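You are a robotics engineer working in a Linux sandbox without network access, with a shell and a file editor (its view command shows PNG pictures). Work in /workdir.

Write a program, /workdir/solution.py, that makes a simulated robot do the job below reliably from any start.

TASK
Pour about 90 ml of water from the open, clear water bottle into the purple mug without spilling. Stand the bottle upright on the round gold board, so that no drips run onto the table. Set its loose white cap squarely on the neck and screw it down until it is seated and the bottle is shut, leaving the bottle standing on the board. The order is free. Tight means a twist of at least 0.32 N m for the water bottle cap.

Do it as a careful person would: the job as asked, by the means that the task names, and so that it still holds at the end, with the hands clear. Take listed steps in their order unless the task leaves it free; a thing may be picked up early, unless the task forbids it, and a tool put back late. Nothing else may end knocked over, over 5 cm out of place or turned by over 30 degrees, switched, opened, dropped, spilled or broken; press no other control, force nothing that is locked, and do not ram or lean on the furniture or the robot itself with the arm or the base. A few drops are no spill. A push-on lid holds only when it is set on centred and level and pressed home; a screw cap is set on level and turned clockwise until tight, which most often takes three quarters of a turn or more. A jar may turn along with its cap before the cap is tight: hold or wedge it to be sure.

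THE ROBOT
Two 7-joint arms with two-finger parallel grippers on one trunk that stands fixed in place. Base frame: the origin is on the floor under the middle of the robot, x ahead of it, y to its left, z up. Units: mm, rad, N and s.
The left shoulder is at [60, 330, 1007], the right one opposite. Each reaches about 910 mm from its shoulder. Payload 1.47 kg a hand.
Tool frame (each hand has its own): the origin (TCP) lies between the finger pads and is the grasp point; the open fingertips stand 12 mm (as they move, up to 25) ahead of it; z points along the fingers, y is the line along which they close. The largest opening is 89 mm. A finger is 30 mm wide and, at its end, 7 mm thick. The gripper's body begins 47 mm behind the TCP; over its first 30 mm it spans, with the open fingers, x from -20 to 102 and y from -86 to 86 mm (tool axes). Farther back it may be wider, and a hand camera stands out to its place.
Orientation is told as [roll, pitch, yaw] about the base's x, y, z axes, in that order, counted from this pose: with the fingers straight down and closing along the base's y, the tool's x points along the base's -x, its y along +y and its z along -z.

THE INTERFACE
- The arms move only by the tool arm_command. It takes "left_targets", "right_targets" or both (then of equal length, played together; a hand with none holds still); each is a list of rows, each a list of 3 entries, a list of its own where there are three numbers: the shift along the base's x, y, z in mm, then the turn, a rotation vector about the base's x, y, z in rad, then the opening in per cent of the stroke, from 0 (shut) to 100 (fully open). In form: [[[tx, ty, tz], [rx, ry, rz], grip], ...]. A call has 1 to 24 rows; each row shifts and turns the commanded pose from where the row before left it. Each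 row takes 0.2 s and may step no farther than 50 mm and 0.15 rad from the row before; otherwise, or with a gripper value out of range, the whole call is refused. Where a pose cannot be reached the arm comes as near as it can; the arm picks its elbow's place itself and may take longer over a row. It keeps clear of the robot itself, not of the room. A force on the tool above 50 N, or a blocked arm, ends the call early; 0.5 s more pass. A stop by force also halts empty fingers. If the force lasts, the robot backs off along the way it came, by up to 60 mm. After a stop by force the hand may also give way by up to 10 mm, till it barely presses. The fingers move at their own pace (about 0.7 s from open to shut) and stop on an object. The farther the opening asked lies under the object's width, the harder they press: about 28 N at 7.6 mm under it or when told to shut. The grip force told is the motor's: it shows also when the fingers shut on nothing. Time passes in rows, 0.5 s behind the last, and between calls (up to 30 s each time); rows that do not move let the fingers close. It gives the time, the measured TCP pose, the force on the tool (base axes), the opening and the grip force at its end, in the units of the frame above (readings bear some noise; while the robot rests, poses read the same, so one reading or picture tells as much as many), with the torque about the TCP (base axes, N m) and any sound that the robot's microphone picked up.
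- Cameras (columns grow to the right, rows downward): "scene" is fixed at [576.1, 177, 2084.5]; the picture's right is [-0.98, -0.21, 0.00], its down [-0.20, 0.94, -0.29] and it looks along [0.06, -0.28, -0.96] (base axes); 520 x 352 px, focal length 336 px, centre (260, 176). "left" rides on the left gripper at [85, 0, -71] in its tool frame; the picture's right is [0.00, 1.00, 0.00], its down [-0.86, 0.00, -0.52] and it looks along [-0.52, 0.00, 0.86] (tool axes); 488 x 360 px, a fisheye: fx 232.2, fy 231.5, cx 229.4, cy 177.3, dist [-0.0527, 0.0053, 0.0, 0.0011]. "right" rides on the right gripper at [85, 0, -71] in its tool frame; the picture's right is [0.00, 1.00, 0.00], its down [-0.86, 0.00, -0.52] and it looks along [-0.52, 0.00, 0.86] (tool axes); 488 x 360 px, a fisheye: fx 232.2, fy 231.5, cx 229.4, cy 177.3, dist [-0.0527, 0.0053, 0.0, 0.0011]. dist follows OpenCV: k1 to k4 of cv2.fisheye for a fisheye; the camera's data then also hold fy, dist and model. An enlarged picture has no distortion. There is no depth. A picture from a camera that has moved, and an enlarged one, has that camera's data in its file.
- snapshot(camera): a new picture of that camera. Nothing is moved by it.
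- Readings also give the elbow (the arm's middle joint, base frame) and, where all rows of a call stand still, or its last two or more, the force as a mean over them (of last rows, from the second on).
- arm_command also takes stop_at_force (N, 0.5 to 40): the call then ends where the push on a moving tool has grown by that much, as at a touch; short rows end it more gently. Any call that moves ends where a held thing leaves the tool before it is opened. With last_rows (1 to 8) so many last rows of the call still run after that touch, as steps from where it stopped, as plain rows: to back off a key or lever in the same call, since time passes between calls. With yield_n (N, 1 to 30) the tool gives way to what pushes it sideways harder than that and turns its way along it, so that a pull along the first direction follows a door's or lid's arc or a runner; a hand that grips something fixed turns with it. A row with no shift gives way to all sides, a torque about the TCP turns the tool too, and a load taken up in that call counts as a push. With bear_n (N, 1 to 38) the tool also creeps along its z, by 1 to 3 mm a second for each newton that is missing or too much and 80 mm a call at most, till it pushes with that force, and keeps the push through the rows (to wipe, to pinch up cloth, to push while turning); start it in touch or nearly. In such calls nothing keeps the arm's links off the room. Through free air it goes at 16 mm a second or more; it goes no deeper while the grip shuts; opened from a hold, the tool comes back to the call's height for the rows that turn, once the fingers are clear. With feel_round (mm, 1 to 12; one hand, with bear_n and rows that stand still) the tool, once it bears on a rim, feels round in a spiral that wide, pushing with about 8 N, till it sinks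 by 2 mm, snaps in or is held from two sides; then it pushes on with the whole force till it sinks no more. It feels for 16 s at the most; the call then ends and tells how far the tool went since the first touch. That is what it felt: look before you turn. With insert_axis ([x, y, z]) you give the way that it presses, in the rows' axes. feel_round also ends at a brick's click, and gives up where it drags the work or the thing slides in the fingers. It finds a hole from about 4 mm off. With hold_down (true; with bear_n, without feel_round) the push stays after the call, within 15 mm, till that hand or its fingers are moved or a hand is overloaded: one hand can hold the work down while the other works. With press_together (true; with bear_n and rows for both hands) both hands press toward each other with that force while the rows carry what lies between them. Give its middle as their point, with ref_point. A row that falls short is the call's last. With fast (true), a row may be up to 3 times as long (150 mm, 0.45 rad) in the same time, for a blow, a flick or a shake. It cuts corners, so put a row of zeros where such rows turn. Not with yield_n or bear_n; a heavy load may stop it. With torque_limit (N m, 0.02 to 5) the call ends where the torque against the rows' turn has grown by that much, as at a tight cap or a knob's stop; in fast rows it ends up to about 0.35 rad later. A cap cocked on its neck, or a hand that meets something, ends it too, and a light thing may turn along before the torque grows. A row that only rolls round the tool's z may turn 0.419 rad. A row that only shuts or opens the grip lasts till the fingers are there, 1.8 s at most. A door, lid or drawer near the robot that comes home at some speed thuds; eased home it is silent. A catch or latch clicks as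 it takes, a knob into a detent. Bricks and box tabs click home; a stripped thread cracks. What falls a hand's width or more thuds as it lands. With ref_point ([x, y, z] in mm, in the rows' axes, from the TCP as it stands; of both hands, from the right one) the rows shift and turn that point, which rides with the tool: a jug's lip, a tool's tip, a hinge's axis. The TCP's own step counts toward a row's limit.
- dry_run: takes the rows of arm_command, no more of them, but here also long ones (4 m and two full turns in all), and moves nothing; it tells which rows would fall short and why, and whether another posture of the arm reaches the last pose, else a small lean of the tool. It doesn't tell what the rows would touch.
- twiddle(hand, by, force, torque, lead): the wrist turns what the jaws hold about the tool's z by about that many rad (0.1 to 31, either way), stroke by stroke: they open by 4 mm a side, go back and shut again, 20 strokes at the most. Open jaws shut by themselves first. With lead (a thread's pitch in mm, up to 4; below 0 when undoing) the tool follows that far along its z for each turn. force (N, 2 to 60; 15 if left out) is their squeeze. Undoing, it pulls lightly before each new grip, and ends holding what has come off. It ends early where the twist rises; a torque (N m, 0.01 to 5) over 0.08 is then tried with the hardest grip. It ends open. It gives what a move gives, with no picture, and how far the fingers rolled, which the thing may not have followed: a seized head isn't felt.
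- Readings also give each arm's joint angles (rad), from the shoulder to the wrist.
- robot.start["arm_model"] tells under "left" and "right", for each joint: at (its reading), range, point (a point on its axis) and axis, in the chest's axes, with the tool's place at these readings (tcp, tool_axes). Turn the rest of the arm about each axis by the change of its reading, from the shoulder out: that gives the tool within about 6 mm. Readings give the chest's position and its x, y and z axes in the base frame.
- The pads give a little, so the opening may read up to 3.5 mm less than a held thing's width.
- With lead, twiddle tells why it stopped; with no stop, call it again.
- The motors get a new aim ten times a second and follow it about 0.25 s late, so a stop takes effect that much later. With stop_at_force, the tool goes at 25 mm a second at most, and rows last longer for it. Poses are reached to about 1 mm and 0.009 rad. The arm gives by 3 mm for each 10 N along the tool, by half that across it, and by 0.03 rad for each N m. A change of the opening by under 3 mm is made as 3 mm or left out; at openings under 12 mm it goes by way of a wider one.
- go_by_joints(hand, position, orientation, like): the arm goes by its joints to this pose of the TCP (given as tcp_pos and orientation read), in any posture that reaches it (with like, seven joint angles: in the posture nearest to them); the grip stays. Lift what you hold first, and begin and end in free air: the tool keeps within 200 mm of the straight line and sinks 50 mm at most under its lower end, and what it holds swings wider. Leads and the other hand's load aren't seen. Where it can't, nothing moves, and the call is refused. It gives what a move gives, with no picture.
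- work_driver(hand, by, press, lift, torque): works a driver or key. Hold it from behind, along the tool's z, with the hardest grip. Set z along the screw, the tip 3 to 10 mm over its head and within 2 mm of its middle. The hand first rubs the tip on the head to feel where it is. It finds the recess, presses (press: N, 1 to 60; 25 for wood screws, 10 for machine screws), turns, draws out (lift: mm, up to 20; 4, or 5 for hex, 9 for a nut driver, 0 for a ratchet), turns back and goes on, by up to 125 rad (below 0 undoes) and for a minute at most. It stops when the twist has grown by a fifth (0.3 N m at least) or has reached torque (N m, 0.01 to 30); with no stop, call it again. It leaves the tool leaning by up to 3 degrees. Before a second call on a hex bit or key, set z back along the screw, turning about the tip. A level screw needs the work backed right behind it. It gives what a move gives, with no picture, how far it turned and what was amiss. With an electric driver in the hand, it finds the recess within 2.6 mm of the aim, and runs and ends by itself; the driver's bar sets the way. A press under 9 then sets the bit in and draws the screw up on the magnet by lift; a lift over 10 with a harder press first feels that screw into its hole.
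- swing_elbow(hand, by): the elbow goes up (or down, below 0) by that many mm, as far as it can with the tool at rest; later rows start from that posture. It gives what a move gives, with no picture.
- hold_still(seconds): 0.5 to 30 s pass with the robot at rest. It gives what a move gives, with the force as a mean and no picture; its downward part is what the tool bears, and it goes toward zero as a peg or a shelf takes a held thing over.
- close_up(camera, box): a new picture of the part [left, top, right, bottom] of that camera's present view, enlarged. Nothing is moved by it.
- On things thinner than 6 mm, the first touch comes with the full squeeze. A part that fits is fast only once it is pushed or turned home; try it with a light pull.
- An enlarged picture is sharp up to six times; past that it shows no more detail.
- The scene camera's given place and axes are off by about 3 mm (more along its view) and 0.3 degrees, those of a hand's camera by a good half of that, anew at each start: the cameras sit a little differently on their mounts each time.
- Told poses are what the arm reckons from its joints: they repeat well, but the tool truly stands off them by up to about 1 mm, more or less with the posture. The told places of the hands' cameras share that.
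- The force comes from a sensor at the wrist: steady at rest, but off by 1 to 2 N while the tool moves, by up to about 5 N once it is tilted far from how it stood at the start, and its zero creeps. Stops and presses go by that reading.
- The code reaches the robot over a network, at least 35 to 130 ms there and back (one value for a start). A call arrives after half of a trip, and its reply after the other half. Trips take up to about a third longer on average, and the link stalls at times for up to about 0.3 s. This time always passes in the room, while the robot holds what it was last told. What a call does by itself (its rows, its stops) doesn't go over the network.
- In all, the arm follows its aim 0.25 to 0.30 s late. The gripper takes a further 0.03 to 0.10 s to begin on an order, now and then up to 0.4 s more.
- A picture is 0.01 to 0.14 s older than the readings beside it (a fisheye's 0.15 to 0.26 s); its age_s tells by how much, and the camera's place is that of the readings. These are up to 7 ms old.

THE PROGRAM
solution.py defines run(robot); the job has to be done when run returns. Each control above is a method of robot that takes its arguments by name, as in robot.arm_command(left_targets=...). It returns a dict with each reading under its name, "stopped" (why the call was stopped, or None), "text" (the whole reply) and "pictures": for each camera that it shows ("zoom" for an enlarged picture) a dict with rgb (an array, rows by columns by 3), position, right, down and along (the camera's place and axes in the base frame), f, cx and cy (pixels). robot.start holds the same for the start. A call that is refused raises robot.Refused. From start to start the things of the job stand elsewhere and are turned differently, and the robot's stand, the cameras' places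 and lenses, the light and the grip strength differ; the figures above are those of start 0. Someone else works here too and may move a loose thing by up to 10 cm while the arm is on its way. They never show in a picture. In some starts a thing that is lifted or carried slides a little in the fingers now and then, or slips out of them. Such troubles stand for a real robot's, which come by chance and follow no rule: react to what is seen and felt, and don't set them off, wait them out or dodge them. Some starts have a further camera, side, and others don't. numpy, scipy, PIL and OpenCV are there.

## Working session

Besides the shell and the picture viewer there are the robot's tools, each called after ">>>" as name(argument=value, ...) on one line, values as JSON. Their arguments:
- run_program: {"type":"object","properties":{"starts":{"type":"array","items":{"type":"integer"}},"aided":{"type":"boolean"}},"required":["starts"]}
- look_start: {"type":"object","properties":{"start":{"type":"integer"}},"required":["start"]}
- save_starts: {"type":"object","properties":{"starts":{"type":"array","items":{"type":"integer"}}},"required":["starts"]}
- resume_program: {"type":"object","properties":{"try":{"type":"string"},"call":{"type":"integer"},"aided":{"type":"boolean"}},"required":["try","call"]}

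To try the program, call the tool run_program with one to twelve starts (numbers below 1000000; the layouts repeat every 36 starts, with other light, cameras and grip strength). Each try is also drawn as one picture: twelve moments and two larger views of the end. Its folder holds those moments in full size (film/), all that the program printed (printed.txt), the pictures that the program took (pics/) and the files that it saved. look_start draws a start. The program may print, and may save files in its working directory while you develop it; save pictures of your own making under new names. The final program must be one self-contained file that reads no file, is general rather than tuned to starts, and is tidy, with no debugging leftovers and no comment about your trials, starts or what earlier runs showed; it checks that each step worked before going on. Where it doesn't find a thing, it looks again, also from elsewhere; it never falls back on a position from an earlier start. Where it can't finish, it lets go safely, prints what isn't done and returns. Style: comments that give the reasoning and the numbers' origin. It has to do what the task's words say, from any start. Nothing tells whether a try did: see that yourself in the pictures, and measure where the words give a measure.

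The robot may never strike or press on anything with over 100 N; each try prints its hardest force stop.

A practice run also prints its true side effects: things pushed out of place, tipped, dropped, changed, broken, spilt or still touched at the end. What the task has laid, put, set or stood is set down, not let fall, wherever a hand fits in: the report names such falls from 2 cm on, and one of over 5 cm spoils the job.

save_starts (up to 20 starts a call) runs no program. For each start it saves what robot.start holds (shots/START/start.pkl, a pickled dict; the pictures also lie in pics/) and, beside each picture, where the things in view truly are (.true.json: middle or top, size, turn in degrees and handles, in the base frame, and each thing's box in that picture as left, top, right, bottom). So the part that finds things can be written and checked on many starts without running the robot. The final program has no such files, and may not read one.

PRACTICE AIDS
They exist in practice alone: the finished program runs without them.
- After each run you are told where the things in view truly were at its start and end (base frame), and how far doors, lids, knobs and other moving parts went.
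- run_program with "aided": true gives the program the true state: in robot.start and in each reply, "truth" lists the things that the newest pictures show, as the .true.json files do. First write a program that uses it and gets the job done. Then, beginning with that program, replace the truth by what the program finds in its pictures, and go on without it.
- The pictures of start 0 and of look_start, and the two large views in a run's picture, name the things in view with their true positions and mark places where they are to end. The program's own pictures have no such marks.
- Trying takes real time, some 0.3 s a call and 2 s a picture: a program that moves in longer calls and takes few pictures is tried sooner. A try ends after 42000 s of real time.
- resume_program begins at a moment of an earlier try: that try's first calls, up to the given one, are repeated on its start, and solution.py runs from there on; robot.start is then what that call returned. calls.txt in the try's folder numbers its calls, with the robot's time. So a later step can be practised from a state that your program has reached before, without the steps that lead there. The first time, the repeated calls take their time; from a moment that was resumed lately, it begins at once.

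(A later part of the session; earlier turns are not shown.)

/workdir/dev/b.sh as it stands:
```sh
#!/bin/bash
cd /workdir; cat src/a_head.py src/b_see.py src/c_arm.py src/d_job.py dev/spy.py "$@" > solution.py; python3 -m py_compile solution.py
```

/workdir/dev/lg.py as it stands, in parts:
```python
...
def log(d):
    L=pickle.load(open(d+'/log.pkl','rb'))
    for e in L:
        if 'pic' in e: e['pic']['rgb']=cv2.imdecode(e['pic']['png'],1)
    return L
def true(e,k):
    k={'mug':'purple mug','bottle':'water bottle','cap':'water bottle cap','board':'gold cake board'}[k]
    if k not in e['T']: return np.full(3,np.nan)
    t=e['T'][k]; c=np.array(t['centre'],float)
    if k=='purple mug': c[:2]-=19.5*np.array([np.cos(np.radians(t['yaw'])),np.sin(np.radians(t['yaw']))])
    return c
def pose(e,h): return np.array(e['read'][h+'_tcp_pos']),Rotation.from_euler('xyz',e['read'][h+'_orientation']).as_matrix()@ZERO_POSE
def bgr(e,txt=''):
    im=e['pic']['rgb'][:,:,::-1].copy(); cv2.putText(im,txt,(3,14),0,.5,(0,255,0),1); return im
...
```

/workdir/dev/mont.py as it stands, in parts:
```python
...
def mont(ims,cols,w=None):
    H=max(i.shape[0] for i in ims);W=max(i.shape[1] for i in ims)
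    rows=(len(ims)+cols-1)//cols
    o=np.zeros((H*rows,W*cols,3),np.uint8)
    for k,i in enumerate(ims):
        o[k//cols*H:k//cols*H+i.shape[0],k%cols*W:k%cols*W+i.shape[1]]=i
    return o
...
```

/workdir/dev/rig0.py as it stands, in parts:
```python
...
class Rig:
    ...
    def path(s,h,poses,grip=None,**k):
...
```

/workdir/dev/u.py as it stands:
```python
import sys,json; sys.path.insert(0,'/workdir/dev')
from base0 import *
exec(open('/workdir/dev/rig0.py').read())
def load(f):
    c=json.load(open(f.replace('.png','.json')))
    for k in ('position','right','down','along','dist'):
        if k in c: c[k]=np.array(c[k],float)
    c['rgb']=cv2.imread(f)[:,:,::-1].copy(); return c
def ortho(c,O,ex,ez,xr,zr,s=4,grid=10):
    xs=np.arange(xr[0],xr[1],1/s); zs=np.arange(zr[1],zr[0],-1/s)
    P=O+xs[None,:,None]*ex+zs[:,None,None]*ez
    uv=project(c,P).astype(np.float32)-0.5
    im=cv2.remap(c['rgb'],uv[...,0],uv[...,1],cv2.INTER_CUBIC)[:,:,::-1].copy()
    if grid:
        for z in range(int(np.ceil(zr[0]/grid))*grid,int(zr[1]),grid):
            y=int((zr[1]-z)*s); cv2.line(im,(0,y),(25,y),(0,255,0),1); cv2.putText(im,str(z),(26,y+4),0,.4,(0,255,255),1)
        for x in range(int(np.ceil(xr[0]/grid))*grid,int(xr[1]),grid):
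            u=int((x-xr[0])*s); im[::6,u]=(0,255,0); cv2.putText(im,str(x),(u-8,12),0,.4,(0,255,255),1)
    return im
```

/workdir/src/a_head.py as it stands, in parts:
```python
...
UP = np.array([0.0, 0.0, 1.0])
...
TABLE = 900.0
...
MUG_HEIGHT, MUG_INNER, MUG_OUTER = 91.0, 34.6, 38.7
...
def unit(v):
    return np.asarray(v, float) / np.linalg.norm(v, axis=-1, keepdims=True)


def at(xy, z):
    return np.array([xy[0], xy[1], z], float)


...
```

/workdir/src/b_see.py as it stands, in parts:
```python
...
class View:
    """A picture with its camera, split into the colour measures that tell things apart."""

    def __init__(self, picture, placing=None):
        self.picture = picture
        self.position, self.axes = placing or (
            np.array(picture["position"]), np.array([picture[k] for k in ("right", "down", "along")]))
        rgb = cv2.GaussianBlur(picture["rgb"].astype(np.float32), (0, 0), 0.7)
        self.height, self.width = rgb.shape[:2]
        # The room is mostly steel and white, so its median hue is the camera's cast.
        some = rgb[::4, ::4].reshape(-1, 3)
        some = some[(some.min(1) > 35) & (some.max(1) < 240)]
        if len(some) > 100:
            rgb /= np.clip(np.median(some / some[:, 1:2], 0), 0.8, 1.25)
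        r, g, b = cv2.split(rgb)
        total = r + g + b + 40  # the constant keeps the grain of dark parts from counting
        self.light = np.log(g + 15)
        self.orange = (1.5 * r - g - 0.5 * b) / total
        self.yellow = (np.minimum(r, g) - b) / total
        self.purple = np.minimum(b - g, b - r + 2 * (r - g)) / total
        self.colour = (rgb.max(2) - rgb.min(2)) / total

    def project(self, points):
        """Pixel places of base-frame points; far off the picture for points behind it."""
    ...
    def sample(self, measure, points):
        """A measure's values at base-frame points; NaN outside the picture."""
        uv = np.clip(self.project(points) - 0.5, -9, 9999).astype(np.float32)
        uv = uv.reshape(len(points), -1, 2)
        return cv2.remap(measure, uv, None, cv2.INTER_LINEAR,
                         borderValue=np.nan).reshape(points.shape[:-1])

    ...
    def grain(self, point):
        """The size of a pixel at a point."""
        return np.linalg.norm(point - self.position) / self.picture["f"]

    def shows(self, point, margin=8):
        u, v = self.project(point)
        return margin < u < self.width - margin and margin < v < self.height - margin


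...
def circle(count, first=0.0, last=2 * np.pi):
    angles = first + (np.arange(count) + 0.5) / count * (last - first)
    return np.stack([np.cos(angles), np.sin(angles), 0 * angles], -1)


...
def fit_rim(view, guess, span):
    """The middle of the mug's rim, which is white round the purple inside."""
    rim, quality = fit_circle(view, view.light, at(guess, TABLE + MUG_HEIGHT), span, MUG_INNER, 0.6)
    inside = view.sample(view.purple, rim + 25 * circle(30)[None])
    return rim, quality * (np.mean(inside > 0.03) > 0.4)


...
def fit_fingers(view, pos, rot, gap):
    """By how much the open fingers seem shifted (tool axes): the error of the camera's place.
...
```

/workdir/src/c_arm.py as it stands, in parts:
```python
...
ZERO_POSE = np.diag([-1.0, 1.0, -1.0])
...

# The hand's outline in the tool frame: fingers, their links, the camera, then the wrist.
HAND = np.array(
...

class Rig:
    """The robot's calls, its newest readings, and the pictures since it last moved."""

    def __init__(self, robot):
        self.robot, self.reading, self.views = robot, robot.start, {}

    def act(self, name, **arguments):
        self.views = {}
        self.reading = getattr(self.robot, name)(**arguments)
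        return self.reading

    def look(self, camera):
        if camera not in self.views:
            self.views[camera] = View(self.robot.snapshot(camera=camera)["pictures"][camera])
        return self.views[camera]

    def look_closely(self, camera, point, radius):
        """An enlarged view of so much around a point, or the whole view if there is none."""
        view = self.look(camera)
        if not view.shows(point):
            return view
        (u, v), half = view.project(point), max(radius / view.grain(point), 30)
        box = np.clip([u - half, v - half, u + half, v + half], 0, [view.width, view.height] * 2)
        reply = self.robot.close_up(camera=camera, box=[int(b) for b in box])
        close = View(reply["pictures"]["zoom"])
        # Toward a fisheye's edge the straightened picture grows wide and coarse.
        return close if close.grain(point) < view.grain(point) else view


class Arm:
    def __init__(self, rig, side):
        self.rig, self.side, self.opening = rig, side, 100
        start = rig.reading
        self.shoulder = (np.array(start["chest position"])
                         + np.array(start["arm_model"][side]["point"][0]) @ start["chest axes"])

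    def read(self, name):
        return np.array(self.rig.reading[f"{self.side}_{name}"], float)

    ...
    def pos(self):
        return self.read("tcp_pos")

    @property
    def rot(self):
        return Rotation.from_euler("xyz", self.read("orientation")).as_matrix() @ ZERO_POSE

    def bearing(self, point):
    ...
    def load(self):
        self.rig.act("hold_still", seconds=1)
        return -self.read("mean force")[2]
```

```bash
cd /workdir && cat src/d_job.py && cat dev/t5.py
```

```text
# ---------------------------------------------------------------- the job

WANTED = 90.0
EMPTY_WEIGHT = 0.4

# Openings in per cent of 89 mm. Both grips lie over 7.6 mm under the thing's width, for
# the full squeeze; 60 % leaves 10 mm on either side of the cap.
BOTTLE_GRIP, CAP_GRIP, CAP_OPEN = 55, 25, 60
# The bottle is taken at the label's middle, where its wall is straight and its mouth
# shows in the hand's camera, and 4 mm behind the tool point for a reserve against sliding.
GRIP_DEPTH = 4.0
# Nearly shut, the fingertips stand 23 mm ahead of the tool point and 15 mm to its sides.
TIP_AHEAD, TIP_HALF = 23.0, 15.0

# Heights of the tool point: a carried bottle clears the mug by 30 mm, and an empty hand
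# clears the standing bottle by 10 mm.
CARRY = TABLE + MUG_HEIGHT + LABEL_MIDDLE + 30
OVER_ALL = TABLE + BOTTLE_HEIGHT + 62

# Points of the bottle, from the label's middle: x up its axis, y to the hand's right.
FOOT = np.array([-LABEL_MIDDLE, 0, 0])
MOUTH = np.array([BOTTLE_HEIGHT - LABEL_MIDDLE, 0, 0])
LIP = MOUTH + [0, NECK_RADIUS, 0]

# Poses high over the table. At the first of each an arm is out of the other's way; the
# others give its camera a different view, with the steel's glare lying elsewhere.
OUTLOOKS = {
    "right": [(at((480, -430), 1260), facing(0.6, 0.3)), (at((600, -200), 1260), facing(0.8, 0.3)),
              (at((560, -450), 1260), facing(0.15, 0.5))],
    "left": [(at((340, 470), 1290), facing(0.0, 1.3)), (at((520, 180), 1260), facing(-0.5, 0.8)),
             (at((560, 0), 1230), facing(-0.8, 0.8))]}

# Where the bottle's mouth is held for capping: the left hand reaches it straight from
# above, and the right wrist stays higher than the mug.
CAPPING = at((505, 110), TABLE + 40 + BOTTLE_HEIGHT)


class Job:
    def __init__(self, robot):
        self.rig = Rig(robot)
        self.left, self.right = Arm(self.rig, "left"), Arm(self.rig, "right")
        self.holder = None      # the arm that has the bottle
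        self.has_cap = False
        self.undone = ["the water is not poured", "the cap is not screwed on",
                       "the bottle does not stand on the board"]

    # ---- finding things

    def search(self, name, arm, spot):
        """Calls spot(cameras) where the arm is, then from each outlook, till it finds."""
        for outlook in [None] + OUTLOOKS[arm.side]:
            if outlook:
                arm.move((at(arm.pos, max(arm.pos[2], OVER_ALL)), arm.rot), outlook)
            place = spot((arm.side, "scene"))
            if place is not None:
                return place
        raise Trouble(f"the {name} is not to be seen")

    def spot_round(self, cameras, chart, least, fit, z, radius, sure):
        """Checks the best places of a map in enlarged pictures; None if none holds up."""
        charts = {camera: chart(self.rig.look(camera)) for camera in cameras}
        for guess in peaks(sum(charts.values()), least, 4):
            near = np.linalg.norm(PLAN - guess, axis=-1) < 20
            for camera in cameras:
                if charts[camera][near].max() >= least / 2:
                    place, quality = fit(self.rig.look_closely(camera, at(guess, z), radius), guess, 24)
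                    if quality > sure:
                        return place
        return None

    def spot_mug(self, cameras):
        return self.spot_round(cameras, mug_map, 0.4, fit_rim, TABLE + MUG_HEIGHT, 70, 0.6)

    def spot_cap(self, cameras):
        return self.spot_round(cameras, cap_map, 0.25, fit_cap, TABLE + CAP_HEIGHT, 50, 0.75)

    def spot_bottle(self, cameras):
        return self.spot_round(cameras, bottle_map, 0.4, fit_standing, TABLE + LABEL_MIDDLE, 80, 0.35)

    def spot_board(self, cameras):
        found = peaks(sum(board_map(self.rig.look(camera)) for camera in cameras), 0.7, 1)
        return at(found[0], TABLE + BOARD_THICK) if found else None

    def survey(self):
        self.left.change_posture(*OUTLOOKS["left"][0], FROM_ABOVE)
        self.right.change_posture(*OUTLOOKS["right"][0], FROM_SIDE["right"])
        self.board = self.search("board", self.right, self.spot_board)
        self.rim = self.search("mug", self.right, self.spot_mug)
        self.cap = self.search("cap", self.right, self.spot_cap)
        self.foot = self.search("bottle", self.right, self.spot_bottle)

    # ---- holding the bottle

    def floor_at(self, place):
        return TABLE + BOARD_THICK * (apart(place, self.board) < BOARD_RADIUS)

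    def side_yaws(self, arm, foot):
        """Directions from which a level hand clears the mug at this place, best first.

        The fingers point about 0.45 rad left of the line from the shoulder, which keeps
        the wrist bent and away from the pose in which two of its axes fall together.
        """
        for offset in (0.45, 0.6, 0.3, 0.75, 0.15, 0.9, 1.05):
            yaw = arm.bearing(foot) + offset
            rot = facing(yaw)
            if all(room_for_hand(foot + UP * LABEL_MIDDLE - back * rot[:, 2], rot, self.rim) > 12
                   for back in (0, 55, 110)):
                yield yaw

    def grasp_way(self, yaw):
        """The poses of the first look, of the second look, and of the grip."""
        rot = facing(yaw)
        middle, ahead = self.foot + UP * LABEL_MIDDLE, rot[:, 2]
        return [(at(middle - 190 * ahead, OVER_ALL), rot), (middle - 110 * ahead, rot),
                (middle + GRIP_DEPTH * ahead, rot)]

    def grasp_yaw(self, arm):
        for yaw in self.side_yaws(arm, self.foot):
            way = self.grasp_way(yaw)
            if arm.reaches(*way, (way[-1][0] + 30 * UP + 8 * way[-1][1][:, 2], way[-1][1])):
                return yaw
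        return None

    def bottle_is_there(self, arm):
        foot, quality = fit_standing(self.rig.look(arm.side), self.foot, 20, self.floor_at(self.foot))
        if quality > 0.25:
            self.foot = foot
        return quality > 0.25

    def grasp_bottle(self, arm, yaw):
        """Takes the bottle, looking twice on the way. False if it is no longer there."""
        arm.opening = 100
        for stage in (0, 1):
            arm.move(self.grasp_way(yaw)[stage])
            if not self.bottle_is_there(arm):
                arm.move(self.grasp_way(yaw)[0])
                return False
        arm.move(*self.grasp_way(yaw)[1:], step=20)
        tare = arm.load()
        gap = arm.grip(BOTTLE_GRIP)
        seen, quality = fit_held(self.rig.look(arm.side), arm.pos, arm.rot, [0, 0, -GRIP_DEPTH, 0], [5, 2.5, 10, 0.05])
        if not 53 < gap < 68 or quality < 0.2:
            arm.grip(100)
            arm.move(*self.grasp_way(yaw)[1::-1])
            return False
        # The bottle still stands upright and the fingers have centred it, so all but its
        # depth is known; what the camera tells beyond that is the camera's own error.
        self.hold = np.array([self.foot[2] + LABEL_MIDDLE - arm.pos[2], 0, seen[2], 0])
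        self.bias, self.holder = seen - self.hold, arm
        arm.shift(25 * UP, step=10)
        self.content = (arm.load() - tare - EMPTY_WEIGHT) / 0.00981
        return True

    def check_hold(self):
        """Measures anew how the bottle sits in the fingers; returns how far its mouth slid."""
        arm, before = self.holder, self.in_hand(MOUTH)
        view = self.rig.look(arm.side)
        seen, quality = fit_held(view, arm.pos, arm.rot, self.hold + self.bias, [2.5, 0, 2.5, 0.05])
        if quality < 0.25 or np.abs(seen - self.bias - self.hold)[:3].max() > 2:
            seen, quality = fit_held(view, arm.pos, arm.rot, self.hold + self.bias, [25, 0, 17, 0.25])
        if quality < 0.12:
            raise Trouble("the bottle is not to be seen in the hand")
        self.hold = seen - self.bias
        return np.linalg.norm(self.in_hand(MOUTH) - before)

    def in_hand(self, point):
        return self.hold[:3] + turned([0, -self.hold[3], 0]) @ point

    def carrying(self, point, place, axes):
        """The hand's pose that brings a point of the bottle to a place, with these axes."""
        rot = axes @ turned([0, self.hold[3], 0])
        return place - rot @ self.in_hand(point), rot

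    def carry_to(self, place, yaw):
        """Carries the bottle upright, over the mug's height, to above a place."""
        arm, high = self.holder, CARRY - LABEL_MIDDLE
        foot = arm.pos + arm.rot @ self.in_hand(FOOT)
        # It rises on the first stretch, as the arm cannot lift high when it is stretched out.
        inward = unit(at(arm.shoulder - foot, 0)) * max(0, apart(foot, arm.shoulder) - 820)
        here = np.arctan2(-arm.rot[0, 1], arm.rot[1, 1]) + np.pi
        arm.move(self.carrying(FOOT, at(foot + inward, max(foot[2], high)), facing(here)),
                 self.carrying(FOOT, at(place, high), facing(yaw)))
        self.check_hold()

    def stand_bottle(self, foot, yaw):
        """Sets the bottle down by feel, lets go and draws the hand back."""
        arm, axes = self.holder, facing(yaw)
        self.carry_to(foot - 40 * unit(at(foot - arm.shoulder, 0)) * (apart(foot, arm.shoulder) > 820), yaw)
        arm.move(self.carrying(FOOT, foot + 20 * UP, axes), step=20)
        self.check_hold()
        arm.move(self.carrying(FOOT, foot + 8 * UP, axes), step=10)
        # The bottle's weight leaves the hand first, so 3 N more means that it stands.
        if not arm.touch(*self.carrying(FOOT, foot - 10 * UP, axes), 3):
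            raise Trouble("the bottle finds nothing to stand on")
        self.foot = at(arm.pos + arm.rot @ self.in_hand(FOOT), foot[2])
        arm.grip(100)
        self.holder = None
        arm.shift(-110 * axes[:, 2], step=20)
        if not self.bottle_is_there(arm):
            raise Trouble("the bottle does not stand where it was set down")

    def standing_place(self, places):
        """The first of these places at which the holder can stand the bottle, with the yaw."""
        arm = self.holder
        for place in places:
            foot = at(place, self.floor_at(place))
            for yaw in self.side_yaws(arm, foot):
                pos, rot = self.carrying(FOOT, foot, facing(yaw))
                back = pos - 110 * rot[:, 2]
                if arm.reaches((at(back, CARRY), rot), (pos + 30 * UP + 8 * rot[:, 2], rot), (pos, rot), (back, rot)):
                    return foot, yaw
        raise Trouble("there is no place in reach to stand the bottle")

    def bring_bottle_nearer(self):
        """The left hand moves a bottle that is out of the right hand's reach."""
        arm, rest = self.left, OUTLOOKS["left"][0]
        self.right.move((at(self.right.pos, max(self.right.pos[2], OVER_ALL)), self.right.rot), OUTLOOKS["right"][0])
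        ready = (at((500, 330), 1270), facing(0.45))
        arm.change_posture(*ready, FROM_SIDE["left"])
        yaw = self.grasp_yaw(arm)
        if yaw is None:
            raise Trouble("the bottle is out of both hands' reach")
        if self.grasp_bottle(arm, yaw):
            # Between the things of the job there is table for certain, and no clutter.
            middle = (self.board + self.rim + self.cap) / 3
            line = [self.foot + (middle - self.foot) * share for share in np.arange(0.1, 1, 0.04)]
            self.stand_bottle(*self.standing_place(
                p for p in line if apart(p, self.right.shoulder) < 800 and apart(p, self.cap) > 80
                and apart(p, self.rim) > 150 and abs(apart(p, self.board) - BOARD_RADIUS) > 45))
        arm.move((at(arm.pos, OVER_ALL), arm.rot), ready)
        arm.change_posture(*rest, FROM_ABOVE)

    def take_bottle(self):
        for _ in range(5):
            yaw = self.grasp_yaw(self.right)
            if yaw is None:
                self.bring_bottle_nearer()
            elif self.grasp_bottle(self.right, yaw):
                return
            self.foot = self.search("bottle", self.right, self.spot_bottle)
        raise Trouble("the bottle could not be taken")

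    # ---- pouring

    def pouring(self, yaw, tilt):
        """The pose for a tilt in degrees, with the lip low over the mug.

        The lip stays 14 mm short of the middle, as the stream leaves it forward. Its
        heights keep the bottle's shoulder 5 mm clear of the rim and of the handle.
        """
        height = np.interp(tilt, [60, 70, 76, 80, 85, 90, 95], [80, 48, 34, 26, 19, 14, 11])
        lip = self.rim + height * UP - 14 * facing(yaw)[:, 1]
        return self.carrying(LIP, lip, facing(yaw, 0, np.radians(tilt)))

    def peering(self, yaw):
        """The pose in which the camera looks past the bottle, steeply into the mug.

        The bottle leans by 57 degrees, at which even a nearly full one does not run.
        """
        rot = facing(yaw, 0.3, 0.96)
        camera, sight = np.array([85, 0, -71]), unit([-0.42, 0.57, 0.70])
        return self.rim - rot @ (camera + 200 * sight), rot

    def pouring_yaw(self):
        arm = self.right
        for offset in (0.55, 0.7, 0.4, 0.85, 0.25, 1.0, 1.2):
            yaw = arm.bearing(self.rim) + offset
            peer = self.peering(yaw)
            if arm.reaches((at(peer[0], CARRY), facing(yaw)), peer,
                           *(self.pouring(yaw, tilt) for tilt in (60, 80, 98))):
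                return yaw
        raise Trouble("the mug is out of reach")

    def go_to_mug(self):
        """Goes to where it can look into the mug, wherever that is by now; returns the yaw."""
        arm = self.right
        for _ in range(4):
            yaw = self.pouring_yaw()
            peer = self.peering(yaw)
            self.carry_to(peer[0], yaw)
            arm.move((at(peer[0], CARRY), peer[1]), peer)
            rim, quality = fit_rim(self.rig.look("right"), self.rim, 24)
            if quality > 0.6:
                self.rim = rim
                return yaw
            arm.move((at(peer[0], CARRY), peer[1]), (at(peer[0], CARRY), facing(yaw)))
            self.rim = self.search("mug", arm, self.spot_mug)
        raise Trouble("the mug is not where it was seen")

    def water_in_mug(self, yaw):
        self.right.move(self.peering(yaw))
        self.check_hold()
        view = self.rig.look_closely("right", self.rim, 48)
        self.rim, quality = fit_rim(view, self.rim, 9)
        return 0

    def tip(self, yaw, tilt, seconds):
        arm = self.right
        way = [self.pouring(yaw, t) for t in (60, 66, 71, *np.linspace(75, tilt, 7))]
        arm.move(*way)
        self.rig.act("hold_still", seconds=seconds)
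        got = np.degrees(np.arccos(arm.rot[2, 0]))
        arm.move(*way[-3::-2], way[0])
        return got


import sys; sys.path.insert(0,'/workdir/dev')
import lg
from lg import *
M0=np.array([85,0,-71.])
def calib(s,h):
    st=pickle.load(open(f'shots/{s}/start.pkl','rb')); p,R=pose({'read':st},h); v=View(st['pictures'][h]); ax=v.axes@R; v.position=p+R@M0
    d,q=fit_fingers(v,p,R,88.8); return M0-d,ax
def view(e,h,c):
    p,R=pose(e,h); return View(e['pic'],(p+R@c[0],c[1]@R.T))
if __name__=='__main__':
 Ls={s:log(f'runs/012_start{s}') for s in (36,1,2,4)}
 for rad in (32.5,32,31.5):
  lg.LABEL_RADIUS=rad; print(rad)
  for s,L in Ls.items():
    c=calib(s,'right'); errs=[]; o=''
    for i,e in enumerate(L):
        if e['name']=='snapshot' and ('grasp_bottle' in e['stack'] or 'check_hold' in e['stack']):
            v=view(e,'right',c); p,R=pose(e,'right'); B=true(e,'bottle'); t=np.r_[R.T@(B-p)+[19.3,0,0],0]
            if 'bottle_is_there' in e['stack']:
                f,q=fit_standing(v,B,20); o+=f' stand {R.T@(f-at(B,900))} {q:.2f}'; continue
            h2,q2=fit_held(v,p,R,[0,0,-4,0],[25,2.5,17,.25]); errs.append(np.r_[(h2-t)*[1,1,1,57],q2*10])
    print(s,np.mean(errs,0),np.std(errs,0),o)
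```

View /workdir/start0/pics/000_scene.png

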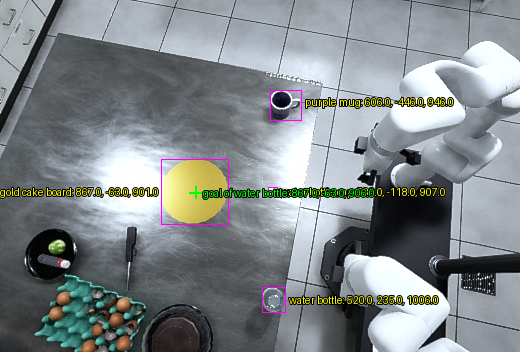

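```bash
cd /workdir && cat dev/mont.py dev/v6.py dev/lay.py && python3 dev/lay.py && ls runs && cat runs/012_start1/printed.txt
```

```text
import cv2,numpy as np,sys
def mont(ims,cols,w=None):
    H=max(i.shape[0] for i in ims);W=max(i.shape[1] for i in ims)
    rows=(len(ims)+cols-1)//cols
    o=np.zeros((H*rows,W*cols,3),np.uint8)
    for k,i in enumerate(ims):
        o[k//cols*H:k//cols*H+i.shape[0],k%cols*W:k%cols*W+i.shape[1]]=i
    return o
if __name__=='__main__':
    out=sys.argv[1];cols=int(sys.argv[2])
    ims=[]
    for f in sys.argv[3:]:
        i=cv2.imread(f); cv2.putText(i,f[-32:],(3,14),0,0.45,(0,255,0),1); ims.append(i)
    cv2.imwrite(out,mont(ims,cols))
import sys; sys.path.insert(0,'/workdir/dev')
from lg import *
ims=[]
for s in (36,1,2,4,7,12):
  st=pickle.load(open(f'shots/{s}/start.pkl','rb'))
  for h in ('right',):
    v=View(st['pictures'][h]); p,R=pose({'read':st},h); k=4
    im=cv2.resize((255*(st['pictures'][h]['rgb'][:,:,::-1]/255.)**.55).astype(np.uint8),None,fx=k,fy=k,interpolation=cv2.INTER_CUBIC)
    for sg in (-1,1):
        g=st[h+'_finger_gap']/2
        for a,b in (((15,g,12),(-15,g,12)),((15,g,12),(15,g,-25)),((-15,g,12),(-15,g,-25)),((15,g,12),(15,g+7,12)),((15,g+7,12),(15,g+7,-25))):
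            P=np.linspace(a,b,12)*[1,sg,1]
            for u in v.project(p+P@R.T): cv2.circle(im,(int(u[0]*k),int(u[1]*k)),1,(0,255,0),-1)
    ims.append(im[190*k:330*k,90*k:370*k]); print(R.T@(v.position-p),st[h+'_finger_gap'])
cv2.imwrite('dev/m1.png',mont(ims,2))
import sys; sys.path.insert(0,'/workdir/dev')
from u import *
import glob
def layouts():
    L={}
    for s in range(40):
        T={}
        for f in glob.glob(f'/workdir/shots/{s}/pics/*.true.json'):
            for t in json.load(open(f))['things']: T[t['name']]=t
        L[s]=T
    return L
if __name__=='__main__':
  for s,T in layouts().items():
    o=f'{s:2d} '
    for k in ('water bottle','purple mug','gold cake board','water bottle cap'):
        if k not in T: o+=' -- '; continue
        c=np.array(T[k]['centre'][:2]); o+=f"| {c[0]:4.0f},{c[1]:5.0f} L{np.linalg.norm(c-[60,330]):4.0f} R{np.linalg.norm(c-[60,-330]):4.0f} "
        if k=='purple mug': o+=f"{T[k]['yaw']:5.0f}"
    st=pickle.load(open(f'shots/{s}/start.pkl','rb'))
    print(o,np.round(st['left_tcp_pos']),np.round(st['right_tcp_pos']),'side' in st['pictures'])
 0 |  520,  235 L 470 R 729 |  606, -446 L 949 R 558  -161|  867,  -63 L 898 R 850 |  588, -118 L 692 R 569  [ 366.  139. 1222.] [ 353. -171. 1222.] False
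 1 |  531,  107 L 521 R 643 |  799, -344 L1000 R 739  -171|  794,   57 L 783 R 830  --  [ 296.  122. 1287.] [ 299. -116. 1288.] False
 2 |  539,  257 L 485 R 758 |  633, -466 L 981 R 589    18|  859,  -53 L 886 R 846 |  588, -118 L 692 R 569  [ 358.  158. 1222.] [ 304. -101. 1249.] True
 3 |  705,  263 L 648 R 876 |  675, -356 L 921 R 616   -61|  778,   79 L 761 R 826 |  588,  -68 L 661 R 589  [ 329.  212. 1222.] [ 382.  -87. 1223.] False
 4 |  634,   84 L 624 R 708 |  638, -408 L 937 R 583  -154|  853,  -17 L 866 R 853  --  [ 357.  161. 1223.] [ 277. -160. 1299.] False
 5 |  914,  168 L 869 R 989 |  333,  -92 L 503 R 362   156|  897, -124 L 952 R 862 |  544,  137 L 521 R 673  [ 343.  189. 1259.] [ 298. -117. 1298.] False
 6 |  712,  257 L 656 R 877 |  856, -502 L1151 R 814    21|  862,  -56 L 890 R 848 |  638, -118 L 731 R 616  [ 296.  124. 1312.] [ 348. -180. 1223.] False
 7 |  597,  143 L 569 R 716 |  739, -191 L 856 R 693    63|  814,   26 L 813 R 834 |  638,  -68 L 702 R 635  [ 353.  169. 1267.] [ 361. -152. 1249.] True
 8 |  665,  185 L 622 R 795 |  553, -398 L 879 R 498    -5|  954, -196 L1037 R 904  --  [ 353.  170. 1269.] [ 288. -140. 1310.] False
 9 |  559,   18 L 589 R 608 |  715, -512 L1067 R 680   -69|  911, -122 L 964 R 876  --  [ 311.   77. 1287.] [ 327. -216. 1281.] False
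10 |  580,  161 L 547 R 715 |  564, -497 L 968 R 531  -153|  854,  -59 L 884 R 839 |  588, -118 L 692 R 569  [ 297.  121. 1305.] [ 355. -166. 1222.] True
11 |  628,  270 L 571 R 826 |  876, -365 L1072 R 817  -113|  758,  -27 L 784 R 761 |  588,  -68 L 661 R 589  [ 361.  152. 1222.] [ 302. -106. 1296.] True
12 |  525,  244 L 473 R 739 |  865, -465 L1131 R 816   -91|  724,   62 L 716 R 771 |  588, -118 L 692 R 569  [ 343.  189. 1246.] [ 308.  -85. 1248.] False
13 |  535,  346 L 475 R 826 |  842, -376 L1054 R 783   -24|  677,   49 L 678 R 724 |  538, -168 L 690 R 505  [ 279.  158. 1291.] [ 302. -109. 1282.] True
14 |  715,  209 L 666 R 848 |  591, -360 L 871 R 532  -157|  771,  -26 L 795 R 773 |  588,  -68 L 661 R 589  [ 341.  616. 1223.] [ 353. -169. 1247.] True
15 |  699,  218 L 649 R 842 |  473, -173 L 651 R 442    71|  901,  -58 L 926 R 884 |  538,  -68 L 622 R 545  [ 272.  169. 1310.] [ 372. -120. 1223.] False
16 |  623,  266 L 567 R 820 |  837, -263 L 977 R 780    97|  741,    1 L 756 R 757 |  538, -118 L 655 R 523  [ 324.  631. 1222.] [ 301. -110. 1257.] False
17 |  516,  255 L 462 R 742 |  570, -384 L 877 R 513  -103|  730,    7 L 744 R 750 |  538,  -68 L 622 R 545  [ 272.  170. 1297.] [ 310.  -82. 1273.] True
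18 |  552,  -23 L 606 R 580 |  736, -479 L1054 R 692   144|  827, -118 L 888 R 796  --  [ 381.   92. 1223.] [ 246. -206. 1319.] False
19 |  581,  421 L 529 R 914 |  678, -242 L 842 R 624    11|  613,  132 L 587 R 721 |  588,  -68 L 661 R 589  [ 249.  202. 1302.] [ 320.  -15. 1223.] False
20 |  726,  109 L 702 R 798 |  738, -379 L 981 R 680  -110|  823, -111 L 881 R 794  --  [ 294.  127. 1293.] [ 338. -198. 1249.] False
21 |  569,  246 L 516 R 769 |  533, -474 L 933 R 494  -168|  930, -143 L 990 R 890  --  [ 296.  123. 1285.] [ 294. -127. 1297.] False
22 |  549,   83 L 548 R 640 |  694, -469 L1020 R 649   109|  789, -195 L 898 R 741 |  588, -118 L 692 R 569  [ 382.   84. 1223.] [ 322. -222. 1255.] False
23 |  823,  276 L 765 R 974 |  803, -243 L 938 R 748   -96|  843,   72 L 824 R 880 |  638,  -68 L 702 R 635  [ 342.  190. 1222.] [ 384.  -75. 1222.] False
24 |  577,  349 L 517 R 853 |  680, -263 L 858 R 624    30|  755,   67 L 743 R 800 |  588, -118 L 692 R 569  [ 296.  653. 1223.] [ 316.  -55. 1258.] True
25 |  808,  214 L 757 R 925 |  555, -284 L 789 R 497   131|  821,  -76 L 863 R 802 |  588, -118 L 692 R 569  [ 340.  194. 1278.] [ 371. -126. 1243.] False
26 |  657,  187 L 614 R 790 |  735, -453 L1034 R 686   159|  869,   45 L 858 R 892  --  [ 274.  531. 1263.] [ 348. -181. 1253.] False
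27 |  631,  206 L 584 R 783 |  607, -412 L 922 R 553   125|  927,  -77 L 958 R 903 |  638,  -68 L 702 R 635  [ 273.  533. 1270.] [ 373. -118. 1222.] False
28 |  526,  236 L 475 R 733 |  594, -357 L 870 R 535   -82|  925, -156 L 992 R 882  --  [ 301.  111. 1276.] [ 303. -105. 1302.] False
29 |  875,  210 L 824 R 978 |  816, -434 L1075 R 763   163|  876, -108 L 926 R 846 |  638, -118 L 731 R 616  [ 346.  184. 1253.] [ 357. -160. 1223.] False
30 |  686,  112 L 663 R 766 |  678, -336 L 909 R 618  -175|  854, -125 L 915 R 820  --  [ 288.  514. 1264.] [ 276. -162. 1324.] True
31 |  614,   55 L 618 R 675 |  528, -254 L 748 R 474  -171|  803,   13 L 808 R 818  --  [ 304.  102. 1278.] [ 294. -128. 1293.] False
32 |  707,  108 L 684 R 781 |  818, -364 L1028 R 759   151|  844, -150 L 919 R 804  --  [ 291.  512. 1250.] [ 350. -176. 1268.] False
33 |  547,  233 L 497 R 744 |  682, -382 L 945 R 624   -24|  857, -112 L 911 R 826 |  588, -168 L 726 R 552  [ 367.  136. 1223.] [ 363. -148. 1222.] True
34 |  519,  287 L 461 R 769 |  683, -374 L 940 R 625   102|  878,  -62 L 907 R 861 |  538, -118 L 655 R 523  [ 274.  166. 1322.] [ 358. -159. 1223.] False
35 |  613,  259 L 558 R 808 |  696, -367 L 944 R 637   133|  802,  -72 L 844 R 786 |  638, -168 L 763 R 600  [ 347.  180. 1269.] [ 371. -125. 1223.] True
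36 |  520,  235 L 470 R 729 |  606, -446 L 949 R 558  -161|  867,  -63 L 898 R 850  --  [ 366.  140. 1223.] [ 289. -137. 1286.] False
37 |  531,  107 L 521 R 643 |  799, -344 L1000 R 739  -171|  794,   57 L 783 R 830 |  588, -118 L 692 R 569  [ 288.  141. 1273.] [ 367. -137. 1244.] False
38 |  539,  257 L 485 R 758 |  633, -466 L 981 R 589    18|  859,  -53 L 886 R 846  --  [ 350.  177. 1223.] [ 309.  -85. 1262.] False
39 |  705,  263 L 648 R 876 |  675, -356 L 921 R 616   -61|  778,   79 L 761 R 826 |  588,  -68 L 661 R 589  [ 252.  553. 1305.] [ 314.  -65. 1244.] False
003_start0
004_start0
005_start0
006_start0
007_start0
008_start0
009_start101
009_start102
009_start103
009_start104
009_start105
009_start106
009_start107
009_start108
009_start109
009_start110
009_start111
009_start113
010_start0
011_start0
011_start109
011_start36
012_start1
012_start2
012_start36
012_start4
err ('board', array([2., 3.])) ('mug', array([-1.7, -1. ])) ('cap', array([nan, nan])) ('bottle', array([ 3.1, -1.6]))
content 248 [-0.1  0.   2.6  0. ] [-4.   0.2  0.  -0. ] t 20.2
mug [-2.3  2.2]
86.41 86.62 [ 1.6  0.   0.8 -0.2]
87.79 87.71 [0.2 0.  1.5 0. ]
89.16 89.03 [1.9 0.  0.1 0.7]
90.62 90.4 [0.5 0.  2.1 0.4]
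```

```bash
cd /workdir && python3 - <<'E'
import re
p='src/c_arm.py'; s=open(p).read()
old=s[s.index('class Rig:'):s.index('    def look_closely')]
new='''def hand_pose(reading, side):
    angles = reading[side + "_orientation"]
    return (np.array(reading[side + "_tcp_pos"], float),
            Rotation.from_euler("xyz", angles).as_matrix() @ ZERO_POSE)


class Rig:
    """The robot's calls, its newest readings, and the pictures since it last moved."""

    def __init__(self, robot):
        self.robot, self.reading, self.views = robot, robot.start, {}
        self.mounts = {side: self.find_mount(side) for side in ("left", "right")}

    def find_mount(self, side):
        """A hand camera's place and axes in the tool frame, its place checked on the fingers."""
        pos, rot = hand_pose(self.reading, side)
        view = View(self.reading["pictures"][side])
        view.position = pos + rot @ CAMERA
        shift, quality = fit_fingers(view, pos, rot, self.reading[side + "_finger_gap"])
        return CAMERA - shift * (quality > 0.45), view.axes @ rot

    def act(self, name, **arguments):
        self.views = {}
        self.reading = getattr(self.robot, name)(**arguments)
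        return self.reading

    def view(self, camera, picture):
        view = View(picture)
        if camera in self.mounts:
            pos, rot = hand_pose(self.reading, camera)
            view.position = pos + rot @ self.mounts[camera][0]
        return view

    def look(self, camera):
        if camera not in self.views:
            self.views[camera] = self.view(camera, self.robot.snapshot(camera=camera)["pictures"][camera])
        return self.views[camera]

'''
print(old)
E
cat > dev/w1.py <<'E'
import sys; sys.path.insert(0,'/workdir/dev')
from lg import *
ims=[]
for s in (1,2,4):
    L=log(f'runs/012_start{s}')
    for i,e in enumerate(L):
        if e['name']=='close_up' and 'water_in_mug' in e['stack']:
            im=bgr(e,f'{s} {i}'); print(im.shape, e['pic']['f'], [k for k in e['pic']], e['args']); ims.append(cv2.resize((255*(im/255.)**.7).astype(np.uint8),(380,380)))
            p,R=pose(e,'right'); sn=L[i-1]['pic']
            A=np.array([sn[k] for k in ('right','down','along')]); print(np.round(A@R,4).tolist(), R.T@(np.array(sn['position'])-p))
cv2.imwrite('dev/m1.png',mont(ims,5))
E
python3 dev/w1.py | head -12
```

```text
class Rig:
    """The robot's calls, its newest readings, and the pictures since it last moved."""

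    def __init__(self, robot):
        self.robot, self.reading, self.views = robot, robot.start, {}

    def act(self, name, **arguments):
        self.views = {}
        self.reading = getattr(self.robot, name)(**arguments)
        return self.reading

    def look(self, camera):
        if camera not in self.views:
            self.views[camera] = View(self.robot.snapshot(camera=camera)["pictures"][camera])
        return self.views[camera]


(488, 488, 3) 573.6 ['position', 'right', 'down', 'along', 'f', 'cx', 'cy', 'age_s', 'png', 'rgb'] {'camera': 'right', 'box': [313, 122, 424, 233]}
[[0.0003, 1.0, 0.0002], [-0.8565, 0.0003, -0.5162], [-0.5162, -0.0001, 0.8565]] [ 85.2  -1.  -69.5]
(488, 488, 3) 567.4 ['position', 'right', 'down', 'along', 'f', 'cx', 'cy', 'age_s', 'png', 'rgb'] {'camera': 'right', 'box': [314, 123, 425, 234]}
[[-0.0001, 0.9999, 0.0013], [-0.8561, 0.0006, -0.5168], [-0.5168, -0.0013, 0.8561]] [ 86.3  -1.6 -70.2]
(488, 488, 3) 564.6 ['position', 'right', 'down', 'along', 'f', 'cx', 'cy', 'age_s', 'png', 'rgb'] {'camera': 'right', 'box': [313, 121, 425, 232]}
[[0.0005, 1.0, 0.0007], [-0.8564, 0.0007, -0.5164], [-0.5164, -0.0003, 0.8565]] [ 85.2  -1.3 -69.8]
(488, 488, 3) 559.3 ['position', 'right', 'down', 'along', 'f', 'cx', 'cy', 'age_s', 'png', 'rgb'] {'camera': 'right', 'box': [314, 123, 426, 234]}
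[[0.0001, 1.0, -0.0006], [-0.8572, -0.0002, -0.515], [-0.5151, 0.0005, 0.8572]] [ 85.6  -1.8 -70.1]
(488, 488, 3) 565.4 ['position', 'right', 'down', 'along', 'f', 'cx', 'cy', 'age_s', 'png', 'rgb'] {'camera': 'right', 'box': [313, 122, 425, 233]}
[[0.0012, 1.0, -0.0011], [-0.856, 0.0005, -0.5169], [-0.5169, 0.0016, 0.8561]] [ 85.9  -0.8 -69.3]
(488, 488, 3) 567.0 ['position', 'right', 'down', 'along', 'f', 'cx', 'cy', 'age_s', 'png', 'rgb'] {'camera': 'right', 'box': [312, 119, 424, 231]}
[[-0.0018, 1.0, 0.0005], [-0.8553, -0.0014, -0.5181], [-0.5182, -0.0014, 0.8554]] [ 84.6  -1.1 -70.6]
```

View /workdir/dev/m1.png

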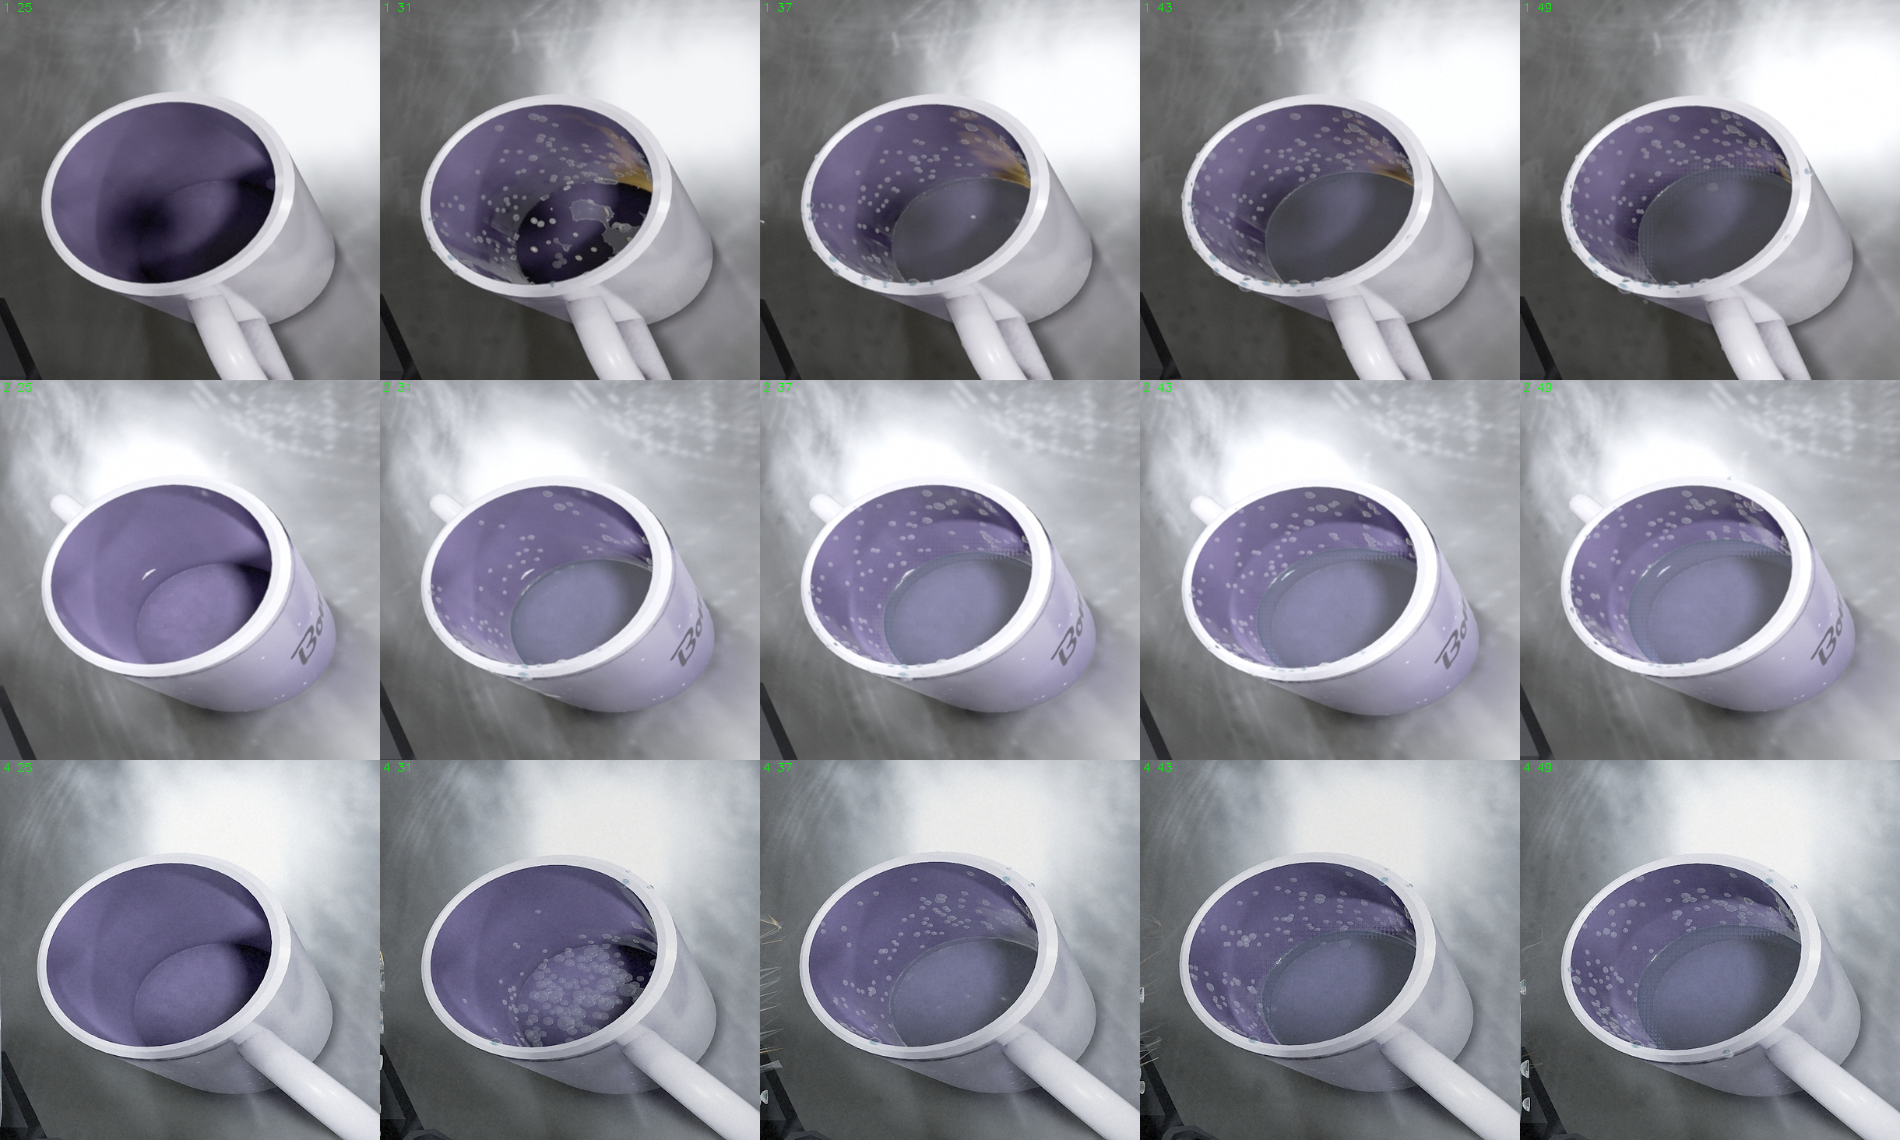

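```bash
cd /workdir && python3 - <<'E'
p='src/c_arm.py'; s=open(p).read()
old=s[s.index('class Rig:'):s.index('class Arm:')]
new='''def hand_pose(reading, side):
    angles = reading[side + "_orientation"]
    return (np.array(reading[side + "_tcp_pos"], float),
            Rotation.from_euler("xyz", angles).as_matrix() @ ZERO_POSE)


class Rig:
    """The robot's calls, its newest readings, and the pictures since it last moved."""

    def __init__(self, robot):
        self.robot, self.reading, self.views = robot, robot.start, {}
        self.mounts = {side: self.find_mount(side) for side in ("left", "right")}

    def find_mount(self, side):
        """A hand camera's true place in the tool frame, from where it sees its own fingers."""
        pos, rot = hand_pose(self.reading, side)
        view = View(self.reading["pictures"][side], pos + rot @ CAMERA)
        shift, quality = fit_fingers(view, pos, rot, self.reading[side + "_finger_gap"])
        return CAMERA - shift * (quality > 0.45)

    def act(self, name, **arguments):
        self.views = {}
        self.reading = getattr(self.robot, name)(**arguments)
        return self.reading

    def look(self, camera):
        if camera not in self.views:
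            position = None
            if camera in self.mounts:
                pos, rot = hand_pose(self.reading, camera)
                position = pos + rot @ self.mounts[camera]
            self.views[camera] = View(self.robot.snapshot(camera=camera)["pictures"][camera], position)
        return self.views[camera]

    def look_closely(self, camera, point, radius):
        """An enlarged view of so much around a point, or the whole view if there is none."""
        view = self.look(camera)
        if not view.shows(point):
            return view
        (u, v), half = view.project(point), max(radius / view.grain(point), 30)
        box = np.clip([u - half, v - half, u + half, v + half], 0, [view.width, view.height] * 2)
        reply = self.robot.close_up(camera=camera, box=[int(b) for b in box])
        close = View(reply["pictures"]["zoom"], view.position)
        # Toward a fisheye's edge the straightened picture grows wide and coarse.
        return close if close.grain(point) < view.grain(point) else view


'''
s=s.replace(old,new)
s=s.replace('''# The hand's outline in''','''CAMERA = np.array([85.0, 0.0, -71.0])  # a hand camera's drawn place in the tool frame

# The hand's outline in''')
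s=s.replace('''        return self.read("tcp_pos")
''','''        return hand_pose(self.rig.reading, self.side)[0]
''').replace('''        return Rotation.from_euler("xyz", self.read("orientation")).as_matrix() @ ZERO_POSE
''','''        return hand_pose(self.rig.reading, self.side)[1]
''')
open(p,'w').write(s)
p='src/b_see.py'; s=open(p).read()
s=s.replace('''    def __init__(self, picture, placing=None):
        self.picture = picture
        self.position, self.axes = placing or (
            np.array(picture["position"]), np.array([picture[k] for k in ("right", "down", "along")]))
''','''    def __init__(self, picture, position=None):
        self.picture = picture
        self.position = np.array(picture["position"]) if position is None else position
        self.axes = np.array([picture[k] for k in ("right", "down", "along")])
''')
open(p,'w').write(s)
p='src/d_job.py'; s=open(p).read()
s=s.replace('''        camera, sight = np.array([85, 0, -71]), unit([-0.42, 0.57, 0.70])
        return self.rim - rot @ (camera + 200 * sight), rot''','''        return self.rim - rot @ (CAMERA + 200 * unit([-0.42, 0.57, 0.70])), rot''')
open(p,'w').write(s)
E
cat >> dev/lg.py <<'E'
def mount(st,h):
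    p,R=pose({'read':st},h); v=View(st['pictures'][h],p+R@CAMERA); d,q=fit_fingers(v,p,R,88.8); return CAMERA-d
def view(e,h,m):
    p,R=pose(e,h); return View(e['pic'],p+R@m)
E
cat > dev/w1.py <<'E'
import sys; sys.path.insert(0,'/workdir/dev')
from lg import *
ims=[]
for s in (1,2,4):
    L=log(f'runs/012_start{s}'); m=mount(pickle.load(open(f'shots/{s}/start.pkl','rb')),'right')
    for i,e in enumerate(L):
        if e['name']=='close_up' and 'water_in_mug' in e['stack']:
            v=view(e,'right',m); rim,q=fit_rim(v,true(e,'mug'),9)
            d=rim-v.position; far=np.arctan2(d[1],d[0]); print(s,i,rim-true(e,'mug'),round(q,2),np.degrees(np.arctan2(np.hypot(*d[:2]),-d[2])).round(1))
            ring=circle(180,far-1.6,far+1.6); hs=np.arange(95,-10,-.25)
            P=at(rim,TABLE)+MUG_INNER*ring[None]+hs[:,None,None]*UP
            rgb=np.dstack([v.sample(e['pic']['rgb'][:,:,c].astype(np.float32),P) for c in (2,1,0)])
            im=(255*(np.nan_to_num(rgb)/255)**.7).astype(np.uint8)
            pu=np.clip(np.nan_to_num(v.sample(v.purple,P))*1500,0,255).astype(np.uint8)
            im=np.hstack([im,np.dstack([pu]*3)]).copy()
            for h in range(0,91,10): cv2.line(im,(175,int((95-h)*4)),(185,int((95-h)*4)),(0,255,0))
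            ims.append(im)
cv2.imwrite('dev/m1.png',mont(ims,5))
E
python3 dev/w1.py
```

```text
1 25 [-1.9 -0.4 45. ] 0.92 27.2
1 31 [-2.6 -0.4 45. ] 0.89 26.9
1 37 [-1.5 -0.6 45. ] 0.88 27.6
1 43 [-1.9 -1.3 45. ] 0.87 26.8
1 49 [-2.6 -0.6 45. ] 0.87 27.3
2 25 [-1.1  0.2 45. ] 0.87 27.7
2 31 [-0.8  0.4 45. ] 0.84 27.3
2 37 [-1.1  0.6 45. ] 0.85 27.5
2 43 [-0.6  0.8 45. ] 0.85 27.3
2 49 [-0.9  0.4 45. ] 0.83 27.2
4 25 [-2.1 -0.6 45. ] 0.89 27.8
4 31 [-1.9 -0.8 45. ] 0.88 27.3
4 37 [-1.5 -0.6 45. ] 0.86 27.1
4 43 [-0.9 -0.4 45. ] 0.87 27.3
4 49 [-1.1 -0.6 45. ] 0.86 27.4
```

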